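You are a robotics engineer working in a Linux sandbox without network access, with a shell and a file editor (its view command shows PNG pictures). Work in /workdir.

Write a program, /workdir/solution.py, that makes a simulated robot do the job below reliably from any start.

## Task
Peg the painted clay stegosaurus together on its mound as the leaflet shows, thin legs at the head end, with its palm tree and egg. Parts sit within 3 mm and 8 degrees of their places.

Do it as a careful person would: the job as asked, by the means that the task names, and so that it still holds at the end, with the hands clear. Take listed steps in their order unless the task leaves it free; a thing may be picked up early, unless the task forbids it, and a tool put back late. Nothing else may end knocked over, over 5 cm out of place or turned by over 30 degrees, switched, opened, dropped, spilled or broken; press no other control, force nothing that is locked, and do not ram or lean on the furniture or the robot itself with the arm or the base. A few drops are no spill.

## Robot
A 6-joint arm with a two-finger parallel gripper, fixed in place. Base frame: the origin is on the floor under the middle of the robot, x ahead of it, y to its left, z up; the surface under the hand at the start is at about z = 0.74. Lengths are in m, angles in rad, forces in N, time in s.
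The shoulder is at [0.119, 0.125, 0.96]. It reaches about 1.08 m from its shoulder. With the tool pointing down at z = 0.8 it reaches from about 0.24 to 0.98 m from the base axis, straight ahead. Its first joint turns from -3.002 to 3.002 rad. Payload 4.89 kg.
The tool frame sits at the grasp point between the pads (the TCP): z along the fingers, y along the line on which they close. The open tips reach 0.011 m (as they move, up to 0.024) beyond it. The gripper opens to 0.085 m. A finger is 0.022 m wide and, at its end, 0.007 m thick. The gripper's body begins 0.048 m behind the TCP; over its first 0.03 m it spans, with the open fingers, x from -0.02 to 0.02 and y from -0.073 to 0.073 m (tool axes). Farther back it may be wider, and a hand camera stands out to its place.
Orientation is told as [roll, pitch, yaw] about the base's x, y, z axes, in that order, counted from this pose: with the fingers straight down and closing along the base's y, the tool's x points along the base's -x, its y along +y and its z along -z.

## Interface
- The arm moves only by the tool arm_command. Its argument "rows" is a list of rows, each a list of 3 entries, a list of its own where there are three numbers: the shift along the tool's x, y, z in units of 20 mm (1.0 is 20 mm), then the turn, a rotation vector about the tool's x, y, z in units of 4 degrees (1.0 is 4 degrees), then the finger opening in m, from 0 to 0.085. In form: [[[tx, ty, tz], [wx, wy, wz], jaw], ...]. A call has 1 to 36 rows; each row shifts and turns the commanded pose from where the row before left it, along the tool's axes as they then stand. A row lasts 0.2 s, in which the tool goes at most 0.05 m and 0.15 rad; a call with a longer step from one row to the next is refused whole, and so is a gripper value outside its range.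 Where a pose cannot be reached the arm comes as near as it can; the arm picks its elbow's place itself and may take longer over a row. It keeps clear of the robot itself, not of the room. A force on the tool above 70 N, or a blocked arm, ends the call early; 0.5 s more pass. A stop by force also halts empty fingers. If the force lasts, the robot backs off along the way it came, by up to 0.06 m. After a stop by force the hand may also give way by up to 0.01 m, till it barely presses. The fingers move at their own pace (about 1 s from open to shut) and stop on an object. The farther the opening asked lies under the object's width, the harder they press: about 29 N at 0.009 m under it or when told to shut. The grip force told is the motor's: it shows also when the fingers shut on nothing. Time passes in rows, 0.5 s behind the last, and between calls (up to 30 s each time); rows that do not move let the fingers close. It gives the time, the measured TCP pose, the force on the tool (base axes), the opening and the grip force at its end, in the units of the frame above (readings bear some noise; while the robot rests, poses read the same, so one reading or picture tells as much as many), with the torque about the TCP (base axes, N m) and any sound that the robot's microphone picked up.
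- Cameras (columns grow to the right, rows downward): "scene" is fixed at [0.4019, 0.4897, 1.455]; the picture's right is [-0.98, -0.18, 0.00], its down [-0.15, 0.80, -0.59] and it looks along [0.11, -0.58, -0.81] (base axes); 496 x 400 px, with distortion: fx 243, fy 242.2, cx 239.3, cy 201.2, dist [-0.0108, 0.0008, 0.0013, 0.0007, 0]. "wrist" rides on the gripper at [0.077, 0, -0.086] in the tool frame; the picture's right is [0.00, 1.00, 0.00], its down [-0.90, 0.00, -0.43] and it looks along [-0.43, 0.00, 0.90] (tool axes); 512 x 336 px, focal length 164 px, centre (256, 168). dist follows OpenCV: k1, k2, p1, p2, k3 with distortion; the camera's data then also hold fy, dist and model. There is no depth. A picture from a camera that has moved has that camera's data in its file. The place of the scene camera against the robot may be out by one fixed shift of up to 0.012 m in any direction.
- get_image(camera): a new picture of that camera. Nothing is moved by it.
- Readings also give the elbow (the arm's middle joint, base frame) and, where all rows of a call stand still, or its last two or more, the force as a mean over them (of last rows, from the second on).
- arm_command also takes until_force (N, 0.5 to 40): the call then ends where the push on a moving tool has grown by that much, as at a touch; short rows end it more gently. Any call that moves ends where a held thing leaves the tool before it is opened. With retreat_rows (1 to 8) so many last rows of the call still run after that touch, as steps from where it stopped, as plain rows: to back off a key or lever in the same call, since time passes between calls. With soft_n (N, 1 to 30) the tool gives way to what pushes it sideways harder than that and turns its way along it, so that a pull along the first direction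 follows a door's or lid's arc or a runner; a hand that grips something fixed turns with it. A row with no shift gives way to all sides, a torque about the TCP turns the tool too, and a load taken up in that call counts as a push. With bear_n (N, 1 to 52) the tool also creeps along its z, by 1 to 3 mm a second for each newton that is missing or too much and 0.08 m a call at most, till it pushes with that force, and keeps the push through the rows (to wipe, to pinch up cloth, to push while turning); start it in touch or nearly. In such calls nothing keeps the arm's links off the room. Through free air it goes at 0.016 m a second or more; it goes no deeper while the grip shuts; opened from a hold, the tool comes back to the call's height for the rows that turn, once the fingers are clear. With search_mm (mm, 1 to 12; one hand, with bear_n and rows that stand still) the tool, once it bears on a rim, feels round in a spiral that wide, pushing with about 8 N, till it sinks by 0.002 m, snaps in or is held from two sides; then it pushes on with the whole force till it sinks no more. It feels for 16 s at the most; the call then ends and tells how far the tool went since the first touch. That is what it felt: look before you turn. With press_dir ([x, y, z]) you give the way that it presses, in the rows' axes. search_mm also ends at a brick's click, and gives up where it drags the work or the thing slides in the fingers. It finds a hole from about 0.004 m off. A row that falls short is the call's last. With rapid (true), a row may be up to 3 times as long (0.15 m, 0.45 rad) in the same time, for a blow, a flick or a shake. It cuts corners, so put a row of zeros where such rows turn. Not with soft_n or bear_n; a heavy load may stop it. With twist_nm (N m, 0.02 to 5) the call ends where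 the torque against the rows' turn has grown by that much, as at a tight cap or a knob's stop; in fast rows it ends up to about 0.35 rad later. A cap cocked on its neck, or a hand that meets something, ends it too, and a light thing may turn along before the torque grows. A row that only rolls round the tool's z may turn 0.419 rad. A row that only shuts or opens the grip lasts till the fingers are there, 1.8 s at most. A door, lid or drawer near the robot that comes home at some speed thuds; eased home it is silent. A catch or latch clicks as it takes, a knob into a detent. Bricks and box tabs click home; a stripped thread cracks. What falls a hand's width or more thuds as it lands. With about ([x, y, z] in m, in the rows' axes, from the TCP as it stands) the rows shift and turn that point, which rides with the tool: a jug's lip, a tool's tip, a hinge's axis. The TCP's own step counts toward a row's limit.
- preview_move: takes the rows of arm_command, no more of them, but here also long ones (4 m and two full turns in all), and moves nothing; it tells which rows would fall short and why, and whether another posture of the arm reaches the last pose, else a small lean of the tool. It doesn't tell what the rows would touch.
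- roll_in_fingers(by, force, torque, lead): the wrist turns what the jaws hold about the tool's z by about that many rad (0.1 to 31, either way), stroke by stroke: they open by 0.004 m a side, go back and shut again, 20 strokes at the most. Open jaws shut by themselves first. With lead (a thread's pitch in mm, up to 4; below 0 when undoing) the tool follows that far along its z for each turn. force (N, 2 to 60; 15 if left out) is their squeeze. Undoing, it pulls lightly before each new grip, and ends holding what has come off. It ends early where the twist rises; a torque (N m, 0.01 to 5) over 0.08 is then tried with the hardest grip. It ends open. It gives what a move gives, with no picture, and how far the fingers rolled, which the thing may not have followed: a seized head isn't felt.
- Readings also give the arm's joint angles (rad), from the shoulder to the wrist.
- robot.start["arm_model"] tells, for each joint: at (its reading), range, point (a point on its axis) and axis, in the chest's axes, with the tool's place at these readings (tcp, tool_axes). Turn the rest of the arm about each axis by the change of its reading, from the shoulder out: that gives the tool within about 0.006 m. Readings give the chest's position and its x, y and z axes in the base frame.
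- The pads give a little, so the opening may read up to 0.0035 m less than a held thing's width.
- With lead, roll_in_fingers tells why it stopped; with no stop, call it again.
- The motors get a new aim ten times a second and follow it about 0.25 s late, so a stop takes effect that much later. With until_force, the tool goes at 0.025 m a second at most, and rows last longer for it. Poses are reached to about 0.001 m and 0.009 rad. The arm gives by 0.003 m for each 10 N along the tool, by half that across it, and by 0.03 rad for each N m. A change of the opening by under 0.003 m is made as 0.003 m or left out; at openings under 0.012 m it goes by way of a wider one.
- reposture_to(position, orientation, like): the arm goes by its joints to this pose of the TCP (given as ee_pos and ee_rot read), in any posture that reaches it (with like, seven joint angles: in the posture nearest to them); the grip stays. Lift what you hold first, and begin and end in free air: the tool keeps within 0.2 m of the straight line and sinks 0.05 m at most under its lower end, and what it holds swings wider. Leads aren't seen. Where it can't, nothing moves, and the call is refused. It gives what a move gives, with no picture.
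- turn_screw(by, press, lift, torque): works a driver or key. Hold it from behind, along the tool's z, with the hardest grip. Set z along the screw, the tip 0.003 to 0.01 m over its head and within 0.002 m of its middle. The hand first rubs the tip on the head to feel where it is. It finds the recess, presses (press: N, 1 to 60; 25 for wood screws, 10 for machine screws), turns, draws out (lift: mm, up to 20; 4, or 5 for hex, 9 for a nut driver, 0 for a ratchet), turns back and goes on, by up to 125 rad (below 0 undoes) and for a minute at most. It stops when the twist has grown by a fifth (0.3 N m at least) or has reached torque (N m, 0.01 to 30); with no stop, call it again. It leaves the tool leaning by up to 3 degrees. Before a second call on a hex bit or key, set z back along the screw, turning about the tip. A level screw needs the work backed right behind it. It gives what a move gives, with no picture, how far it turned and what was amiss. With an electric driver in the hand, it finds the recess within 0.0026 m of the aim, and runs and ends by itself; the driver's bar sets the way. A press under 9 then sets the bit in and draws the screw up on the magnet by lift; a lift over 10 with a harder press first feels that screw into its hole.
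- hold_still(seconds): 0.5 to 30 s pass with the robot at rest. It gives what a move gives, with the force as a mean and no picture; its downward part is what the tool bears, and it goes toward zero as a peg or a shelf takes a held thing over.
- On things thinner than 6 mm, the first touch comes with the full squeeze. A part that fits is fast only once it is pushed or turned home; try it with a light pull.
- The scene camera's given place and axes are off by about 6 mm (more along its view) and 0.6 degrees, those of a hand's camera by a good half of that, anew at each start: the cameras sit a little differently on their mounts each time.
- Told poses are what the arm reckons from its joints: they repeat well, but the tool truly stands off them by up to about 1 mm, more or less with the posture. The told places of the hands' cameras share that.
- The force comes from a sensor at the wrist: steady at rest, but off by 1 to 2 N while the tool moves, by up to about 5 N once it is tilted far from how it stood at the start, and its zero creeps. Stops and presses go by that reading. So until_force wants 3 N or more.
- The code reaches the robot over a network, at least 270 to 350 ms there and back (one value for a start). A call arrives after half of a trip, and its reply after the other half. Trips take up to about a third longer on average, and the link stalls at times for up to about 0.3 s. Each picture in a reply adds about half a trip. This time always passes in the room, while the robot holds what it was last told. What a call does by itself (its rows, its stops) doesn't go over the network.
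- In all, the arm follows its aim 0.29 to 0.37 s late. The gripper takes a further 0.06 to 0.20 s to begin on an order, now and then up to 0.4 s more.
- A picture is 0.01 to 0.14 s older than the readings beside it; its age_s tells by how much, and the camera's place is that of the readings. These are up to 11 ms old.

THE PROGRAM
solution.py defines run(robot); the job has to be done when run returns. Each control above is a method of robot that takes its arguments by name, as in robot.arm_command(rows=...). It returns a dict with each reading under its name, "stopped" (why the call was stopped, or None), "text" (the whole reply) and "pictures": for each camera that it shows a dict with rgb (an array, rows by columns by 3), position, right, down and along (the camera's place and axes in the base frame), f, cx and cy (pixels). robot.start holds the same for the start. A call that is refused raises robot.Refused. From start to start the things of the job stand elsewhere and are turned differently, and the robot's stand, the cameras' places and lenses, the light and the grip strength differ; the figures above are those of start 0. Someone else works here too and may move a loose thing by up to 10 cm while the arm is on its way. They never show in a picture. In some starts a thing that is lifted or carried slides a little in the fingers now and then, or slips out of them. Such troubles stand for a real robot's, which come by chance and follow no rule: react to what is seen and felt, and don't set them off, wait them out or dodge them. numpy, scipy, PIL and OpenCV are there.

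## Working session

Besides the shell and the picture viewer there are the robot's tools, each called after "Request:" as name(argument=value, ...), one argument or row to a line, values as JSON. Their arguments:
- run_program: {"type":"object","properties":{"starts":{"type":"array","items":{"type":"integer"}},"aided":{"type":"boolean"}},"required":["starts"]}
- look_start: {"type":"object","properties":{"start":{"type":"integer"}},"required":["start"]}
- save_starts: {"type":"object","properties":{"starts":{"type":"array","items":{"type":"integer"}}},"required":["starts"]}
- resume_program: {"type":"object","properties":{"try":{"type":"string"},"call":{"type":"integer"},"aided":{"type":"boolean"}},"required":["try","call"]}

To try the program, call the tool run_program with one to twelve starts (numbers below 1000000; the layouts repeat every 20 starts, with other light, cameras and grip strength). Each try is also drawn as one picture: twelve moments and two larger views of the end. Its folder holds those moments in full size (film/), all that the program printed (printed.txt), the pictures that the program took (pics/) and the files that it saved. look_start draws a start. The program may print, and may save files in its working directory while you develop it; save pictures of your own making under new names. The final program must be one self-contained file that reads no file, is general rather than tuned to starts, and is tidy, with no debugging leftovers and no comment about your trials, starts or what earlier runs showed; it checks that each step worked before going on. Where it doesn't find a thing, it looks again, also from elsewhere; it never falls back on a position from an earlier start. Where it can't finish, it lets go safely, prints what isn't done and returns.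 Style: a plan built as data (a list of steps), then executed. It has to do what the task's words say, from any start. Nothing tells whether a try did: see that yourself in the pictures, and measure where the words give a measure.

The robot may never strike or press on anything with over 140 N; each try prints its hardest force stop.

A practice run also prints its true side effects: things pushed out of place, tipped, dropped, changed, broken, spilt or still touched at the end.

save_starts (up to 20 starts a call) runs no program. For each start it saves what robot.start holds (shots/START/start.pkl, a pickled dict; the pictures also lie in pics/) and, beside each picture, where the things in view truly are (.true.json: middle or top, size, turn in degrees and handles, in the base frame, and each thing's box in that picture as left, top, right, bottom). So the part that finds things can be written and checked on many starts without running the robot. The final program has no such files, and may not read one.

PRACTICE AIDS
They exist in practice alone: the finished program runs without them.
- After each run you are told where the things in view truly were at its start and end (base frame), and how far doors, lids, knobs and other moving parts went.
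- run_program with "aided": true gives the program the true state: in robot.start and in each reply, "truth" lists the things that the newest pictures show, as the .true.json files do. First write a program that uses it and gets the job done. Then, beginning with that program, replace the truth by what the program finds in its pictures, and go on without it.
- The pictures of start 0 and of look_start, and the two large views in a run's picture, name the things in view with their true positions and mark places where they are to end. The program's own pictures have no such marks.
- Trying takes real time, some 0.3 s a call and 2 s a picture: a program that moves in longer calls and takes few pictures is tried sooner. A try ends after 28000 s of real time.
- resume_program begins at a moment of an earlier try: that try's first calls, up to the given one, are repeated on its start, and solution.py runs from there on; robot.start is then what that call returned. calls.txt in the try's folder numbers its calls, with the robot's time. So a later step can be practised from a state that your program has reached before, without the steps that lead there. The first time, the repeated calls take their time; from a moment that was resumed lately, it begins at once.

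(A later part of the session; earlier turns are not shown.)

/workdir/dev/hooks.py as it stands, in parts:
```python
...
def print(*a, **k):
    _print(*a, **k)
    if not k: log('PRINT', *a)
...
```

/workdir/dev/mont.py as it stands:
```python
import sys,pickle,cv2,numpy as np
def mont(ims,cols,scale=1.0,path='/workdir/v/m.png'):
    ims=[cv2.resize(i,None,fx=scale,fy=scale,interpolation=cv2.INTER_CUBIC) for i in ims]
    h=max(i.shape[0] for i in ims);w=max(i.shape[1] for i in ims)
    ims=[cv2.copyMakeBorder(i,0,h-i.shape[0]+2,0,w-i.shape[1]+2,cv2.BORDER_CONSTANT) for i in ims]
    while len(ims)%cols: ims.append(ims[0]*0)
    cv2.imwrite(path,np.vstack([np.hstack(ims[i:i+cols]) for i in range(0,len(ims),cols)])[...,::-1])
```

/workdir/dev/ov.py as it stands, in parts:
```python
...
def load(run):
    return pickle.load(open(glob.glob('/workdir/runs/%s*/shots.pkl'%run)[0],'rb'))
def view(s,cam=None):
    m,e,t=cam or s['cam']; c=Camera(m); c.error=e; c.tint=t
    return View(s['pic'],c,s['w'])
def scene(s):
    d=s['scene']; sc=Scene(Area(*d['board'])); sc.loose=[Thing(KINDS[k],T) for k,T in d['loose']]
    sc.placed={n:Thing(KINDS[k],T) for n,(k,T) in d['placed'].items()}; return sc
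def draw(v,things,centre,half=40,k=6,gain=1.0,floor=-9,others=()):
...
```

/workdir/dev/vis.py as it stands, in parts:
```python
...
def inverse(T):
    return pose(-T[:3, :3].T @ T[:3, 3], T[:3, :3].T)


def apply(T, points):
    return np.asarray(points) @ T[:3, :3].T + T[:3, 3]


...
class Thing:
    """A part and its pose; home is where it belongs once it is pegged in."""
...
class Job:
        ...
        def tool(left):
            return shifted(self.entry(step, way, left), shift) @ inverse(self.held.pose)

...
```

```bash
cd /workdir; grep -v "'find'" runs/009_start0/log.txt | sed 's/  */ /g' | awk '/===== head/,/===== front yellow/' | cut -c1-230
```

```text
===== head cpu 15.6
 way [27. 0. 26.6] rv[0. 0. 0.] spin 0 skew 0
 206.4 pick/travel [589.1 382.5 814.2] yaw 90 lean [0. 0.] e [0.6 0.4 0.4] F [-0.2 -0.3 -0.7] w 41.6 
 206.4 look 32 TRUTH green dinosaur head [0.588, 0.378, 0.765] yaw -90.0 tilt 0
 fit ['remeasure', 'measure'] head v [32] sup 0.91 n 101 err 0.34 d [-0.26 0.05 -0.09] [-0. -0. 0.1] at [588.3 378. 764.9] hd 90.2
 210.6 pick/feel [589. 382.3 778.8] yaw 90 lean [0. 0.] e [0.7 0.1 0.4] F [-0.4 -0.1 -0.2] w 41.6 
 210.6 look 33 TRUTH green dinosaur head [0.62, 0.326, 0.765] yaw -95.0 tilt 0
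 fit ['remeasure', 'measure'] head v [32, 33] sup 0.41 n 218 err 0.33 d [-0. 0.09 -0.15] [-0. -0. 0.] at [588.3 378.1 764.8] hd 90.2
 213.2 pick/remeasure [588.6 382.3 813.2] yaw 90 lean [-0.1 -0. ] e [ 0.3 0.1 -0.1] F [-0.3 -0.1 -0.5] w 41.6 
 218.6 look_at/travel [613.8 338.2 924.7] yaw -0 lean [ 0.2 -0.1] e [ 0.5 0.2 -0.2] F [-0.8 -0.3 -0.1] w 84.8 
 218.6 look 34 TRUTH green dinosaur head [0.62, 0.326, 0.765] yaw -95.0 tilt 0
 221.0 look_at/travel [613.9 417.9 925.1] yaw -0 lean [ 0.1 -0.1] e [ 0.6 -0.1 0.2] F [-0.6 -0.7 -0.2] w 84.8 
 221.0 look 35 TRUTH green dinosaur head [0.62, 0.326, 0.765] yaw -95.0 tilt 0
PRINT head: the head had moved; trying again
 way [27. 0. 26.6] rv[0. 0. 0.] spin 0 skew 0
 227.9 pick/travel [621. 329.9 814. ] yaw 85 lean [-0. -0.2] e [0.3 0. 0.1] F [-0.1 -0.7 -0.1] w 41.6 
 227.9 look 36 TRUTH green dinosaur head [0.62, 0.326, 0.765] yaw -95.0 tilt 0
 fit ['remeasure', 'measure'] head v [36] sup 0.90 n 102 err 0.35 d [-0.26 -0.15 -0.08] [-0. 0. -0.4] at [620.1 325.6 765.1] hd 85.3
 232.2 pick/feel [620.9 329.9 778.2] yaw 85 lean [-0. -0.2] e [ 0.4 0.1 -0.3] F [-0.1 -0.2 0.2] w 41.6 
 232.2 look 37 TRUTH green dinosaur head [0.62, 0.326, 0.765] yaw -95.0 tilt 0
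 fit ['remeasure', 'measure'] head v [36, 37] sup 0.92 n 221 err 0.40 d [ 0.06 -0.14 -0.15] [-0. 0. 0.1] at [620.2 325.5 764.9] hd 85.5
 234.6 pick/grip [621. 329.9 778.4] yaw 85 lean [-0.1 -0.1] e [ 0.5 0.1 -0.1] F [-0.4 -0.2 0.1] w 25.6 
 239.3 place/travel [738.3 241.1 833.8] yaw 90 lean [-0.2 -0.4] e [-0.1 -0.5 -0.9] F [ 0. -0.4 -0.6] w 25.6 
 239.3 look 38 TRUTH green dinosaur head [0.738, 0.237, 0.821] yaw -91.0 tilt 0
 fit ['place', 'sight'] head hand v [38] sup 0.73 n 75 err 0.42 d [-0.02 0.23 0.06] [0. 0.9 0.2] at [ 4.5 0.2 13.2] hd -179.9
 fit ['place', 'sight'] body v [38] sup 0.70 n 378 err 0.46 d [-0.08 0.08 -0.24] [-0.4 0.3 -0.1] at [738.4 120.3 834.3] hd 89.9
 241.3 advance/feel [739. 240.8 833.4] yaw 90 lean [0.2 0.2] e [ 0.4 -0.4 -0.1] F [-0.3 0. -0.7] w 25.6 
 tip miss [-0.28 0.35 0.15] steps [-0. 0. 0.] [0. 0. 0.]
 243.1 advance/feel [737.9 232.8 832.9] yaw 90 lean [0.2 0.1] e [-0.7 1. -0.7] F [0.5 3.8 0.1] w 25.6 
 244.6 advance/feel [737.9 232.4 832.9] yaw 90 lean [ 0.2 -0.1] e [-0.7 15.4 -0.8] F [ 0.1 2.1 -0.9] w 25.6 STOP stopped in row 3: the force on the tool 
 246.6 place/push_in [739.7 241.4 833.3] yaw 90 lean [0.6 0.5] e [ 1.1 -0.4 -0.2] F [-0.6 -0.6 -0.7] w 25.6 
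 246.6 look 39 TRUTH green dinosaur head [0.739, 0.237, 0.82] yaw -91.0 tilt 1
 fit ['place', 'sight'] head hand v [39] sup 0.73 n 75 err 0.40 d [-0.1 0.22 0.06] [0. 1.1 0.2] at [ 4.4 0.2 13.2] hd -179.9
 fit ['place', 'sight'] body v [39] sup 0.72 n 372 err 0.44 d [ 0.09 -0.97 -0.21] [-0.3 0.2 -0.5] at [738.5 119.3 834.3] hd 89.5
 248.6 advance/feel [740.3 239.2 834.1] yaw 89 lean [0.1 0.4] e [ 0.8 -0.9 0.3] F [-0.6 -0.2 -0.7] w 25.6 
 tip miss [-0.64 0.97 -0.55] steps [-1. 0. -0.] [1. 0. 1.]
 250.0 advance/feel [739.2 238. 833.7] yaw 90 lean [ 0.2 -0.1] e [ 0.8 -1. -0.1] F [-0.1 -0.5 -0.9] w 25.6 
 tip miss [0.03 0.94 0.26] steps [0. 0. 0.] [0. 0. 0.]
 251.9 advance/feel [738.4 233.2 833.8] yaw 90 lean [ 0.2 -0.1] e [ 0. 2.5 -0.1] F [ 0. 1.7 -0.9] w 25.6 STOP stopped in row 4: the force on the tool 
 253.9 place/push_in [738.6 239.8 834.2] yaw 90 lean [ 0.3 -0.6] e [ 0.2 -0.9 0.4] F [-0.3 -0.5 -1.1] w 25.6 
 253.9 look 40 TRUTH green dinosaur head [0.738, 0.236, 0.821] yaw -91.0 tilt 1
 fit ['place', 'sight'] head hand v [40] sup 0.71 n 75 err 0.42 d [-0.03 0.22 0.04] [0. 1. 0.2] at [ 4.4 0.2 13.2] hd -179.9
 fit ['place', 'sight'] body v [40] sup 0.69 n 140 err 0.47 d [-0.21 -1.2 0.01] [-0. -0. -0.4] at [738.2 119. 834.6] hd 89.6
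 255.9 advance/feel [739.4 239.3 836.1] yaw 90 lean [-0.2 -0.3] e [ 0.3 -0.5 0.1] F [-0.5 -0.7 -1.2] w 25.6 
 tip miss [-0.59 0.5 -0.02] steps [-0. 0. -0.] [ 0. 1. -1.]
 257.4 advance/feel [739. 237.9 836.1] yaw 89 lean [ 0.5 -0.1] e [-0.1 -0.8 0.1] F [-0.1 -0.3 -1. ] w 25.6 
 tip miss [ 0.69 0.84 -0.16] steps [ 0. -0. -0.] [ 0. -1. 1.]
 258.8 advance/feel [739.2 237.1 835.9] yaw 89 lean [ 0.1 -0.2] e [ 0.1 -0.5 -0.1] F [-0.5 -0.1 -1.1] w 25.6 
 tip miss [-0. 0.53 0.09] steps [-0. 0. 0.] [0. 0. 0.]
 260.6 advance/feel [738.7 230. 836.1] yaw 89 lean [ 0.1 -0.3] e [-0.3 -0.4 0.1] F [-0.3 0.4 -2. ] w 25.6 
 262.8 advance/feel [739. 218.5 836. ] yaw 89 lean [ 0.1 -0.3] e [ 0.1 2.9 -0. ] F [-0.1 -0.2 -2.3] w 25.6 STOP stopped in row 7: the force on the tool 
 264.3 place/grip [739.1 218.5 836. ] yaw 89 lean [ 0. -0.3] e [0.1 0. 0. ] F [ 0. -0.7 -0.4] w 34.8 
 266.3 carry_out/place [739.1 218.6 870.6] yaw 89 lean [ 0. -0.3] e [0.1 0.1 0.4] F [ 0.1 -0.4 -0.8] w 34.8 
 266.3 look 41 TRUTH green dinosaur head [0.739, 0.215, 0.821] yaw -92.0 tilt 2
 fit ['place', 'sits'] head v [41] sup 0.95 n 78 err 0.36 d [ 1.17 -0.59 -1.53] [-2.4 0.3 -1.5] at [739.5 214.4 820.1] hd 88.5
===== tail cpu 17.2
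 way [-30. 0. 26.1] rv[ 0. 0. 180.] spin 0 skew 8
 274.4 pick/travel [679.2 369.8 814.1] yaw -90 lean [ 0.1 -0. ] e [ 0.4 -0.4 0.4] F [ 0.1 -0.5 -0.5] w 40.8 
 274.4 look 42 TRUTH green dinosaur tail [0.678, 0.363, 0.764] yaw -90.0 tilt 0
 fit ['remeasure', 'measure'] tail v [42] sup 1.00 n 135 err 0.31 d [-0.11 -0.02 -0.06] [ 0. -0. 0.1] at [678.6 363.4 764.9] hd 89.8
 278.6 pick/feel [679. 369.8 778.3] yaw -90 lean [ 0.1 -0. ] e [ 0.4 -0.4 0.3] F [-0.2 0. -0.4] w 40.8 
 278.6 look 43 TRUTH green dinosaur tail [0.678, 0.363, 0.764] yaw -90.0 tilt 0
 fit ['remeasure', 'measure'] tail v [42, 43] sup 1.00 n 296 err 0.36 d [-0.11 -0.02 -0.12] [ 0. -0. 0.] at [678.5 363.4 764.8] hd 89.8
 281.0 pick/grip [679. 369.9 778.5] yaw -90 lean [ 0.1 -0. ] e [ 0.4 -0.3 0.5] F [-0.3 0.1 0. ] w 25.6 
 288.1 place/travel [744.1 -5.9 835.7] yaw -83 lean [0.4 0.1] e [ 0.3 -0.7 0.3] F [-0.1 0.1 -0.9] w 25.6 
 288.1 look 44 TRUTH green dinosaur tail [0.745, -0.013, 0.822] yaw -83.0 tilt 1
 fit ['place', 'sight'] tail hand v [44] sup 0.87 n 131 err 0.40 d [-0.79 0.07 -0.06] [0. 0.6 0.6] at [-7.3 0. 13.5] hd 0.3
 fit ['place', 'sight'] body v [44] sup 0.83 n 352 err 0.39 d [ 0.38 -1.15 -0.03] [ 0.2 -0.1 -0.5] at [738.8 119. 834.5] hd 89.5
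 290.1 advance/feel [744.7 -4.9 834.5] yaw -83 lean [0.4 0.1] e [ 0.4 -0.3 -0.3] F [-0.2 -0.4 -1.1] w 25.6 
 tip miss [-0.31 0.31 0.36] steps [-0. 0. 0.] [0. 0. 0.]
 292.7 advance/feel [741.7 3.6 835.2] yaw -88 lean [0.5 0.2] e [ 1.3 -0.8 0.4] F [ 0. -3.1 -0.5] w 25.6 
 294.7 advance/feel [738.5 4.6 835.5] yaw -90 lean [0.6 0.1] e [ 0.6 -14.8 0.6] F [ 0.2 -2.5 -0.6] w 25.6 STOP stopped in row 5: the force on the tool 
 297.7 place/push_in [743.6 -5. 834. ] yaw -83 lean [0.1 0.4] e [-0.7 0.2 -0.8] F [ 0.1 0.1 -1.1] w 25.6 
 297.7 look 45 TRUTH green dinosaur tail [0.744, -0.012, 0.82] yaw -84.0 tilt 1
 fit ['place', 'sight'] tail hand v [45] sup 0.91 n 131 err 0.44 d [-0.77 0.05 -0.07] [0. 0.6 0.5] at [-7.3 0. 13.5] hd 0.3
 fit ['place', 'sight'] body v [45] sup 0.90 n 343 err 0.44 d [ 0.21 1.25 -0.06] [ 0.2 -0.1 -0.6] at [738.6 121.4 834.5] hd 89.4
 299.7 advance/feel [743.3 -2. 834.2] yaw -83 lean [0.1 0.4] e [-0.5 0.2 -0.5] F [ 0. -0.4 -0.9] w 25.6 
 tip miss [ 0.14 -0.33 0.38] steps [ 0. -0. 0.] [ 1. -1. 0.]
 301.1 advance/feel [744.1 -1.1 833.8] yaw -83 lean [0.5 0.9] e [ 0.3 0. -1. ] F [-0.4 -0.1 -0.6] w 25.6 
 tip miss [-0.74 -0.28 0.35] steps [-0. 0. 1.] [-1. 0. 1.]
 302.6 advance/feel [743.7 0. 835.4] yaw -83 lean [0.6 0.4] e [-0.2 0. -0.4] F [ 0. -0.6 -1. ] w 25.6 
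 tip miss [ 0.05 -0.1 -0.81] steps [ 0. 0. -1.] [0. 0. 0.]
 305.2 advance/feel [740.1 7.1 834.1] yaw -87 lean [0.6 0.3] e [ 0.2 0.3 -0.7] F [ 0.3 -0.3 -0.8] w 25.6 
 308.0 advance/feel [737.3 18.6 834.8] yaw -91 lean [0.6 0.3] e [-0.1 -3.2 -0. ] F [ 0.4 -1.8 -0.9] w 25.6 STOP stopped in row 10: the force on the tool 
 309.6 place/grip [737.3 18.5 834.7] yaw -91 lean [0.6 0.3] e [ 0. -0.1 -0.1] F [ 0.5 -0.3 -0.6] w 34.4 
 311.8 carry_out/place [737.2 18.8 869.9] yaw -91 lean [0.6 0.3] e [-0.1 0.2 -0.9] F [ 0.4 -0.2 -0.9] w 34.4 
 311.8 look 46 TRUTH green dinosaur tail [0.737, 0.011, 0.82] yaw -91.0 tilt 2
 fit ['place', 'sits'] tail v [46] sup 1.00 n 115 err 0.22 d [-0.67 0.45 -1.22] [ 2.1 0.6 -2. ] at [737.5 11.9 820.3] hd 87.9
===== front yellow plate cpu 17.9
```

```bash
cd /workdir; grep -v "'find'" runs/009_start0/log.txt | sed 's/  */ /g' | awk '/===== front yellow/,0' | cut -c1-200 | head -90; cat dev/ov.py dev/t3.py dev/tr.py dev/ed.py dev/lib.sh
```

```text
===== front yellow plate cpu 17.9
 way [ 0. 0. 45.9] rv[ 0. 0. 180.] spin 0 skew 0
 315.9 pick/travel [583.5 -65.1 824.7] yaw -90 lean [-0.1 0.1] e [-0.1 -0.5 -0.5] F [ 0. -0.3 -0.2] w 22.4 
 315.9 look 47 TRUTH yellow back plate [0.583, -0.065, 0.771] yaw -90.0 tilt 0
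 fit ['remeasure', 'measure'] yellow plate v [47] sup 0.83 n 47 err 0.40 d [-0.02 0.89 0. ] [-0. 0. -1.] at [583.6 -63.7 771.7] hd 89.2
 319.7 pick/feel [583.2 -64.2 799.8] yaw -91 lean [-0.1 0.1] e [-0.4 -0.5 -0.1] F [ 0. 0.1 -0.4] w 22.4 
 319.7 look 48 TRUTH yellow back plate [0.583, -0.065, 0.771] yaw -90.0 tilt 0
 fit ['remeasure', 'measure'] yellow plate v [47, 48] sup 0.79 n 103 err 0.36 d [-0.12 -0.03 0.01] [-0. 0. -0.3] at [583.5 -63.7 771.7] hd 88.9
 321.8 pick/grip [583.2 -64.3 799.9] yaw -91 lean [-0.1 0.1] e [-0.4 -0.6 -0. ] F [ 0.1 -0.1 -0.3] w 6.8 
 327.9 place/travel [738.9 172. 916.2] yaw -90 lean [0.1 0.5] e [-0.1 -0.6 -0.2] F [ 0. -0.5 0. ] w 6.8 
 327.9 look 49 TRUTH yellow back plate [0.739, 0.172, 0.888] yaw -90.0 tilt 0
 fit ['place', 'sight'] yellow plate hand v [49] sup 0.89 n 19 err 0.44 d [-0.24 0.02 -0.1 ] [ 0. -3.7 0. ] at [-0.5 0. 28. ] hd 0.4
 fit ['place', 'sight'] body v [49] sup 0.97 n 145 err 0.36 d [-0.1 1.73 -0.04] [0.1 0.2 0.2] at [738.3 121.9 834.5] hd 90.1
 330.5 advance/feel [738.4 172.1 908. ] yaw -90 lean [-0.5 3.6] e [-0. -0.3 -0.6] F [ 0. -0.2 -0.4] w 6.8 
 tip miss [0.22 0.56 0.61] steps [-0. 0. 0.] [ 1. -1. 0.]
 331.9 advance/feel [738.4 172.1 906.3] yaw -90 lean [0.2 4.6] e [-0. -0.3 -0.1] F [-0.6 0.1 0. ] w 6.8 
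 tip miss [-0.37 -0.21 0.08] steps [0. 0. 0.] [-1. 1. 0.]
 333.4 advance/feel [738.4 172.3 904.2] yaw -90 lean [-0.2 4. ] e [-0. -0.2 -0.1] F [-0.2 -0.3 -0.1] w 6.8 
 tip miss [-0.01 0.05 0.1 ] steps [-0. 0. 0.] [0. 0. 0.]
 335.2 advance/feel [738.6 172. 897. ] yaw -90 lean [-0.2 3.9] e [ 0.2 -0.5 -0.1] F [-0.5 -1.3 1. ] w 6.8 
 337.2 advance/feel [738.2 171.6 889.3] yaw -90 lean [-0.2 3.8] e [-0.2 -0.9 3.1] F [-0.1 -1.5 -0.7] w 6.8 STOP stopped in row 6: the force on the tool 
 338.8 place/grip [738.2 171.8 889.4] yaw -90 lean [-0.2 3.8] e [0. 0.2 0.1] F [-0.3 -0.2 -0.4] w 16.0 
 340.8 carry_out/place [738. 171.7 914.1] yaw -90 lean [-0.2 3.8] e [-0.2 0.1 0.2] F [-0.5 -0.4 0. ] w 16.0 
 340.8 look 50 TRUTH yellow back plate [0.738, 0.174, 0.86] yaw -90.0 tilt 0
 fit ['place', 'sits'] yellow plate v [50] sup 0.79 n 47 err 0.44 d [0.12 1.93 0.05] [-0.9 0.5 1.1] at [738.5 174. 859.8] hd 91.1
===== front orange plate cpu 18.3
 way [ 0. 0. 45.9] rv[ 0. 0. 180.] spin 0 skew 0
 346.0 pick/travel [ 583.6 -124.1 830.7] yaw -90 lean [-0.1 0.1] e [0.1 0.4 0.6] F [-0.3 -0.5 -0.1] w 22.0 
 346.0 look 51 TRUTH orange back plate [0.583, -0.125, 0.774] yaw -90.0 tilt 0
 fit ['remeasure', 'measure'] orange plate v [51] sup 0.82 n 50 err 0.37 d [0.01 1.97 0. ] [-0. -0. -0.6] at [ 583.5 -122.6 774.1] hd 89.6
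 350.0 pick/feel [ 583.7 -122. 800.5] yaw -90 lean [-0.1 0.1] e [0.2 0.6 0.6] F [-0.2 -0.3 -0.1] w 22.0 
 350.0 look 52 TRUTH orange back plate [0.583, -0.125, 0.774] yaw -90.0 tilt 0
 fit ['remeasure', 'measure'] orange plate v [51, 52] sup 0.72 n 108 err 0.38 d [ 0.03 -2.28 0.08] [ 0. 0. -0.7] at [ 583.5 -124.8 774.2] hd 88.9
 352.2 pick/grip [ 583.6 -122. 800.5] yaw -90 lean [-0.1 0.1] e [0.1 0.6 0.6] F [ 0.1 -0.3 0.2] w 7.2 
 358.4 place/travel [738.7 152.6 922.3] yaw -89 lean [-0.4 0.3] e [0.2 0.9 0.6] F [-0.4 -0.5 -0.9] w 6.8 
 358.4 look 53 TRUTH orange back plate [0.739, 0.15, 0.896] yaw -89.0 tilt 1
 fit ['place', 'sight'] orange plate hand v [53] sup 0.68 n 19 err 0.44 d [-0.2 0.04 -0.09] [-0.1 -0.3 0. ] at [-3.1 0.1 26.2] hd 0.7
 fit ['place', 'sight'] body v [53] sup 0.91 n 146 err 0.34 d [ 0.06 1.86 -0.04] [0.2 0.1 0.4] at [738.5 122.1 834.5] hd 90.4
 360.8 advance/feel [738.8 152.1 914.6] yaw -89 lean [-0.4 0.3] e [0.4 0.4 0.4] F [ 0.1 0. -0.7] w 6.8 
 tip miss [-0.24 -0.43 -0.39] steps [-0. -0. 0.] [-1. 0. 0.]
 362.3 advance/feel [738.7 152.5 912.6] yaw -89 lean [-0.3 -0.2] e [0.3 0.8 0.6] F [ 0. -0.1 -0.9] w 6.8 
 tip miss [-0.27 -0.45 -0.62] steps [-0. -1. -0.] [1. 0. 0.]
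 363.7 advance/feel [738.3 151.2 910.6] yaw -89 lean [-0.4 0.3] e [-0.1 0.6 0.7] F [-0.3 0. -0.2] w 6.8 
 tip miss [ 0.22 0.48 -0.69] steps [ 0. 0. -0.] [1. 0. 0.]
 365.5 advance/feel [738.4 150.8 904. ] yaw -89 lean [-0.4 0.8] e [0. 0.2 1.3] F [ 0.7 -1. -0.4] w 6.8 
 367.6 advance/feel [738.3 150.9 895.5] yaw -89 lean [-0.5 0.8] e [-0. 0.3 1.3] F [-0.1 -0.9 0.5] w 6.8 
 369.2 place/grip [738.5 150.8 894.4] yaw -89 lean [-0.5 0.8] e [0.2 0.2 0.2] F [ 0.1 -0.3 -0.5] w 16.0 
 371.2 carry_out/place [738.3 150.7 926.3] yaw -89 lean [-0.4 0.8] e [-0. 0.1 0.9] F [-0.3 -0.3 -0.6] w 16.0 
 371.2 look 54 TRUTH orange back plate [0.738, 0.149, 0.869] yaw -89.0 tilt 0
 fit ['place', 'sits'] orange plate v [54] sup 0.92 n 38 err 0.16 d [ 0.12 2.51 -0.15] [-1.3 2.2 -0.8] at [738.2 149.5 869.2] hd 89.2
===== red plate cpu 18.7
 way [ 0. 0. 45.9] rv[ 0. 0. 180.] spin 0 skew 0
 375.9 pick/travel [644. -64.5 837.9] yaw -89 lean [0. 0.1] e [0.6 0.1 0.7] F [ 0.2 -0.2 -0.5] w 22.0 
 375.9 look 55 TRUTH red back plate [0.643, -0.065, 0.778] yaw -90.0 tilt 0
 fit ['remeasure', 'measure'] red plate v [55] sup 0.95 n 41 err 0.24 d [0.16 0.53 0.01] [-0. 0. -2.7] at [643.6 -64.1 777.7] hd 87.8
 380.3 pick/feel [643.8 -63.4 800.2] yaw -92 lean [-0. 0.1] e [0.2 0.7 0.2] F [ 0.1 0.1 -0.6] w 22.0 
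 380.3 look 56 TRUTH red back plate [0.643, -0.065, 0.778] yaw -90.0 tilt 0
 fit ['remeasure', 'measure'] red plate v [55, 56] sup 0.84 n 117 err 0.37 d [-0.05 -0.23 0.09] [ 0. -0. 2.1] at [643.5 -64.3 777.8] hd 89.9
 382.5 pick/grip [643.7 -63.4 800.2] yaw -92 lean [-0. 0.1] e [0.1 0.7 0.2] F [-0.2 -0.3 -0.7] w 6.8 
 387.9 place/travel [738.4 123. 923.3] yaw -91 lean [-0.2 0.4] e [-0.2 0.3 0.3] F [ 0.5 -0.3 -0.5] w 6.8 
 387.9 look 57 TRUTH red back plate [0.738, 0.122, 0.897] yaw -91.0 tilt 1
 fit ['place', 'sight'] red plate hand v [57] sup 0.76 n 25 err 0.40 d [1.29 0.12 0.32] [-0.1 -0.9 0. ] at [ 0.2 0.1 22.7] hd -1.8
 fit ['place', 'sight'] body v [57] sup 0.94 n 155 err 0.29 d [0.26 1.04 0. ] [0.2 0.1 0.6] at [738.7 121.2 834.6] hd 90.6
 390.4 advance/feel [738.7 123.1 916.6] yaw -91 lean [-0.2 0.4] e [-0.1 1.2 1. ] F [ 0.2 0. -0.6] w 6.8 
 tip miss [ 0.16 -1.27 -1.02] steps [ 0. -1. -0.] [0. 0. 0.]
 391.8 advance/feel [738.6 121.1 913.6] yaw -91 lean [-0.3 0.4] e [-0.2 0.2 0.2] F [ 0. -0.3 -1.1] w 6.8 
 tip miss [ 0.35 0.73 -0.22] steps [-0. 1. 0.] [-1. -1. 0.]
 393.2 advance/feel [738.8 122.5 911.8] yaw -91 lean [ 0.4 -0. ] e [0. 0.6 0.5] F [ 0.2 -0.2 -0.2] w 6.8 
 tip miss [-0.4 -0.33 -0.53] steps [0. 0. 0.] [-1. 1. 0.]
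 395.0 advance/feel [738.6 122.7 904.6] yaw -91 lean [ 0. -0.6] e [-0.2 0.7 0.5] F [ 0. -0.5 -0.9] w 6.8 
 396.9 advance/feel [738.4 122.6 900.8] yaw -91 lean [ 0. -0.6] e [-0.4 0.6 5.2] F [ 0.3 -0.2 -0.4] w 6.8 STOP stopped in row 5: the force on the tool 
 399.5 place/push_in [738.7 121.7 923.1] yaw -91 lean [ 0. -0.6] e [-0.1 -0.2 0. ] F [ 0.3 -0.2 -1. ] w 6.8 
 399.5 look 58 TRUTH red back plate [0.739, 0.12, 0.897] yaw -91.0 tilt 0
 fit ['place', 'sight'] red plate hand v [58] sup 0.62 n 24 err 0.42 d [ 0.21 0.12 -0.01] [-0.1 2.5 0. ] at [-0.6 0.1 22.4] hd -1.8
 fit ['place', 'sight'] body v [58] sup 0.95 n 159 err 0.30 d [ 0.28 0.74 -0.03] [0.1 0.1 0.5] at [738.7 120.9 834.5] hd 90.5
 401.9 advance/feel [738.9 122.2 915.4] yaw -91 lean [-0.1 -2.4] e [ 0.1 -0.1 -0.1] F [ 0.1 -0.4 -0.4] w 6.8 
 tip miss [-0.21 0.23 0.09] steps [-0. 0. 0.] [0. 0. 0.]
 404.1 advance/feel [738.7 122.3 904.1] yaw -91 lean [-0.1 -2.3] e [-0. -0.1 0.1] F [-0.1 0.5 -0.7] w 6.8 
 405.8 advance/feel [738.8 122.3 900.9] yaw -91 lean [-0.1 -2.3] e [ 0.1 -0.1 5.4] F [ 0.1 -0.5 0.3] w 6.8 STOP stopped in row 4: the force on the tool 
 408.4 place/push_in [738.8 122.3 922.8] yaw -91 lean [-0.1 -2.3] e [ 0. -0. -0.2] F [-0.1 -0.2 -1.4] w 6.8 
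 408.4 look 59 TRUTH red back plate [0.739, 0.12, 0.896] yaw -91.0 tilt 2
 fit ['place', 'sight'] red plate hand v [59] sup 0.60 n 25 err 0.34 d [ 0.18 0.14 -0.01] [-0.2 2.6 0.1] at [-0.6 0.2 22.4] hd -1.8
 fit ['place', 'sight'] body v [59] sup 0.96 n 161 err 0.30 d [ 0.56 0.18 -0.03] [0.1 0.1 0.4] at [739. 120.4 834.5] hd 90.4
 410.9 advance/feel [739.1 123. 915.2] yaw -91 lean [-0.1 -2.3] e [ 0. -0.2 -0.3] F [ 0.2 -0.3 -0.6] w 6.8 
 tip miss [-0.14 0.1 0.29] steps [-0. 0. 0.] [0. 0. 0.]
 413.1 advance/feel [739. 122.8 904. ] yaw -91 lean [-0.2 -2.4] e [-0. -0.4 0. ] F [-0.1 -0.7 0. ] w 6.8 
 414.8 advance/feel [738.8 122.8 900.9] yaw -91 lean [-0.1 -2.3] e [-0.2 -0.4 5.4] F [ 0.2 -0.2 0.2] w 6.8 STOP stopped in row 4: the force on the tool 
 417.4 place/push_in [739.6 122.8 923.5] yaw -91 lean [-0.6 -2.4] e [ 0.5 -0.4 0.5] F [ 0.5 -0.3 -1.4] w 6.8 
 417.4 look 60 TRUTH red back plate [0.739, 0.121, 0.897] yaw -91.0 tilt 2
 fit ['place', 'sight'] red plate hand v [60] sup 0.65 n 23 err 0.32 d [0.27 0.17 0.01] [-0.2 2.4 0.1] at [-0.5 0.2 22.4] hd -1.7
import pickle,sys,glob
from vis import *
import vis
from mont import mont
np.set_printoptions(precision=2,suppress=True,linewidth=200)
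KINDS={k.name:k for k in CONTENTS+[MOUND]}
def load(run):
    return pickle.load(open(glob.glob('/workdir/runs/%s*/shots.pkl'%run)[0],'rb'))
def view(s,cam=None):
    m,e,t=cam or s['cam']; c=Camera(m); c.error=e; c.tint=t
    return View(s['pic'],c,s['w'])
def scene(s):
    d=s['scene']; sc=Scene(Area(*d['board'])); sc.loose=[Thing(KINDS[k],T) for k,T in d['loose']]
    sc.placed={n:Thing(KINDS[k],T) for n,(k,T) in d['placed'].items()}; return sc
def draw(v,things,centre,half=40,k=6,gain=1.0,floor=-9,others=()):
    c=np.round(v.project(np.array(centre))).astype(int); o=np.clip(c-half,0,v.size-2*half)
    im=cv2.resize(np.clip(v.rgb[o[1]:o[1]+2*half,o[0]:o[0]+2*half]*gain,0,255).astype(np.uint8),None,fx=k,fy=k,interpolation=cv2.INTER_CUBIC)
    for t in things:
        for paint,spots,uv,n in outline(v,t.kind,t.pose,floor,[x for x in list(things)+list(others) if x is not t]):
            off,w,b=v.edges(uv,n,paint,1.2)
            for p,q,ww in zip(uv,uv+off[:,None]*n,w):
                cv2.circle(im,tuple(int(x) for x in np.round((p-o+.5)*k-.5)),1,(255,0,255),-1)
                if ww>.15: cv2.circle(im,tuple(int(x) for x in np.round((q-o+.5)*k-.5)),1,(0,255,255),-1)
    return im
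from ov import *
def show(run,idx,half=45,k=6,cols=3,gain=1.):
    S=load(run); ims=[]
    for i in idx:
        s=S[i]; v=view(s); sc=scene(s); st=[p for p in PLAN if p.name==s['step']][0]
        if s['held']:
            t=Thing(KINDS[s['held'][0]],v.tool@s['held'][1]); th=[t,sc.placed[st.host]]; fl=-9; c=apply(t.pose,(st.tip+t.kind.middle)/2)
        elif st.name in sc.placed:
            t=sc.placed[st.name]; th=[t,sc.placed[st.host]]; fl=-9; c=t.middle
        else:
            t=min(sc.loose,key=lambda t:np.linalg.norm(t.middle-v.tool[:3,3])); th=[t]; fl=sc.floor+.015*bool(t.kind.stand); c=t.middle
        im=draw(v,th,c,half=half,k=k,floor=fl,gain=gain,others=[p for p in sc.parts() if p not in th]); cv2.putText(im,'%d %s'%(i,s['step']),(4,16),0,.55,(255,255,255),1); ims.append(im)
    mont(ims,cols,1,'/workdir/v/a.png')
if __name__=='__main__':
    a=sys.argv; show(a[1],eval(a[2]),*[eval(x) for x in a[3:]])
from ov import *
S=load(sys.argv[1]); keys=sys.argv[3:]
for i in eval(sys.argv[2]):
    s=S[i]; print(i,s['step'][:12],' | '.join('%s %s y%s t%s'%(t['name'].split()[-1],[round(x*1000) for x in t['centre']],t['yaw'],t['tilt']) for k in keys for t in s['truth'] if k in t['name']))
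def sub(f,a,b):
    f='/workdir/'+f; s=open(f).read(); assert a in s,(f,a); open(f,'w').write(s.replace(a,b))
def cut(f,a,b,new):
    f='/workdir/'+f; s=open(f).read(); i=s.index(a); j=s.index(b,i) if b else len(s); open(f,'w').write(s[:i]+new+s[j:])
cd /workdir; python - <<'P'
import glob
open('dev/vis.py','w').write('\n\n'.join(open(f).read().strip('\n')+'\n' for f in sorted(glob.glob('src/*.py'))))
P
```

```bash
cd /workdir/dev; python t3.py 009 "(47,48,49,51,52,53,55,56,57)" 28 7 3 1.2; python - <<'P'
from ov import *
S=load('009')
print([t for t in S[57]['truth'] if 'red' in t['name']])
print(S[57]['pic'].keys())
P
```

```text
[{'name': 'red back plate', 'centre': [0.738, 0.122, 0.897], 'size': [0.026, 0.007, 0.047], 'yaw': -91.0, 'tilt': 1, 'foot_top_z': [0.873, 0.921]}]
dict_keys(['position', 'right', 'down', 'along', 'f', 'cx', 'cy', 'age_s', 'rgb'])
```

View /workdir/v/a.png

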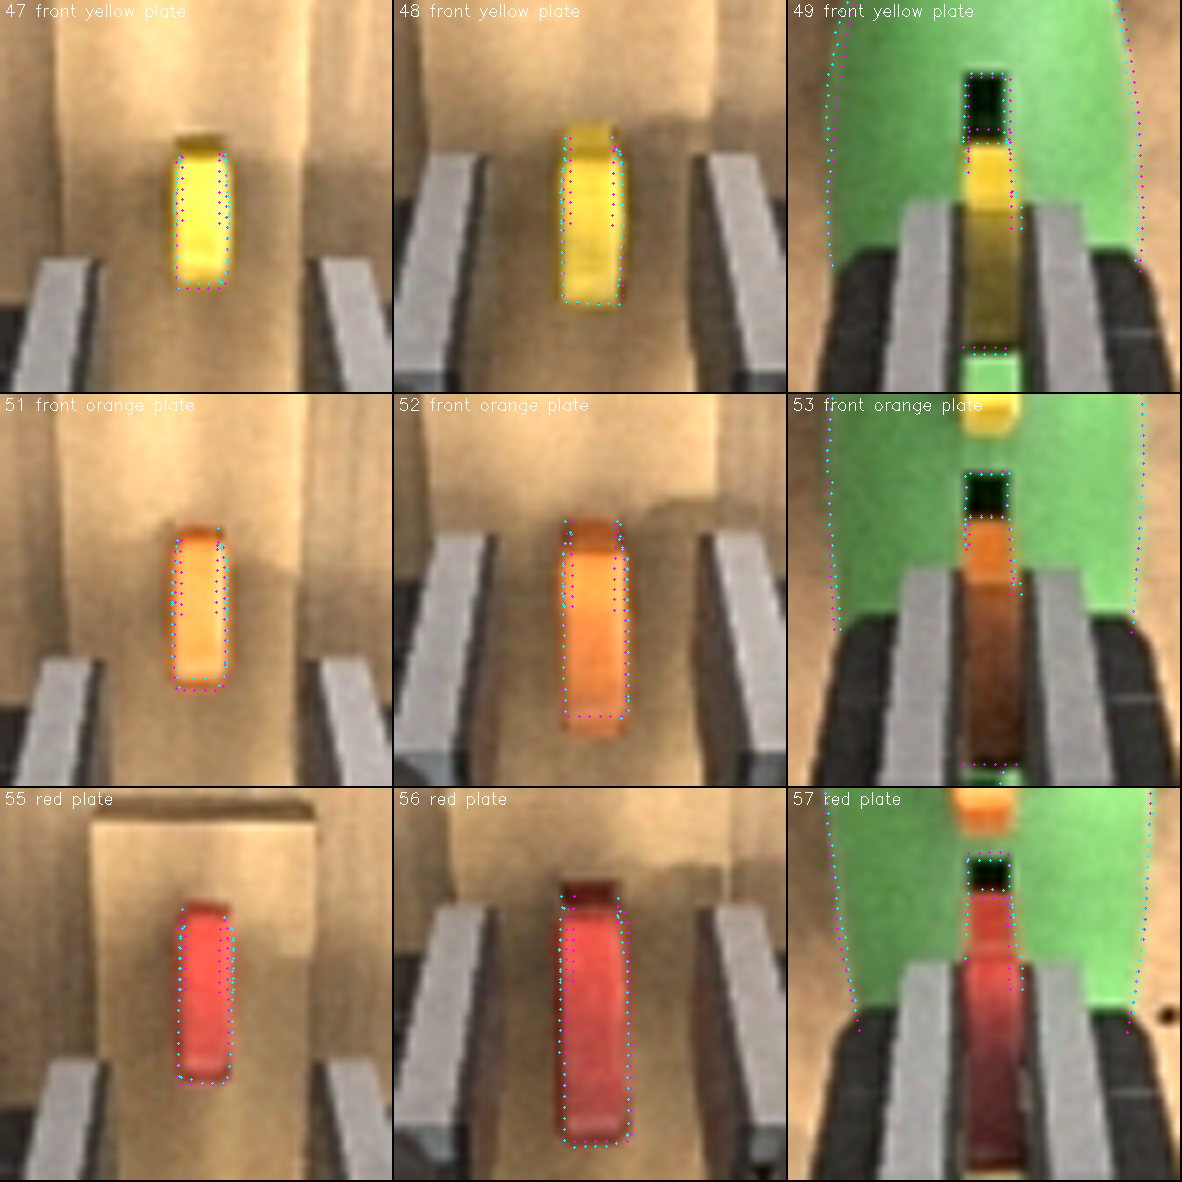

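```bash
cd /workdir/dev; cat > t6.py <<'P'
from ov import *
S=load('009'); sc0=scene(S[16]); ims=[]
print([(t.kind.name,np.round(t.middle*1e3,1)) for t in sc0.loose if 'plate' in t.kind.name])
for a,b,c in [(47,48,49),(51,52,53),(55,56,57)]:
    p=min(sc0.loose,key=lambda t:np.linalg.norm(t.middle-S[b]['ee'][:3,3]))
    for i in (a,b):
        ims.append(draw(view(S[i]),[p],p.middle,half=24,k=8,floor=sc0.floor+.0135,gain=1.2))
    h=inverse(view(S[b]).tool)@p.pose; h[1,3]-=apply(h,p.kind.grip_point)[1]
    v=view(S[c]); v.pads[:]=0; v.sees=lambda pts,margin=8:np.ones(len(pts),bool)
    t=Thing(p.kind,v.tool@h); ims.append(draw(v,[t],t.middle,half=24,k=8,gain=1.4))
mont(ims,3,1,'/workdir/v/a.png')
P
python t6.py
```

```text
[('red plate', array([643.4, -64.6, 777.7])), ('orange plate', array([ 583.5, -184.6,  774.2])), ('orange plate', array([ 583.5, -124.5,  774.1])), ('yellow plate', array([583.6, -64.6, 771.7])), ('yellow plate', array([ 643.6, -124.7,  771.7]))]
```

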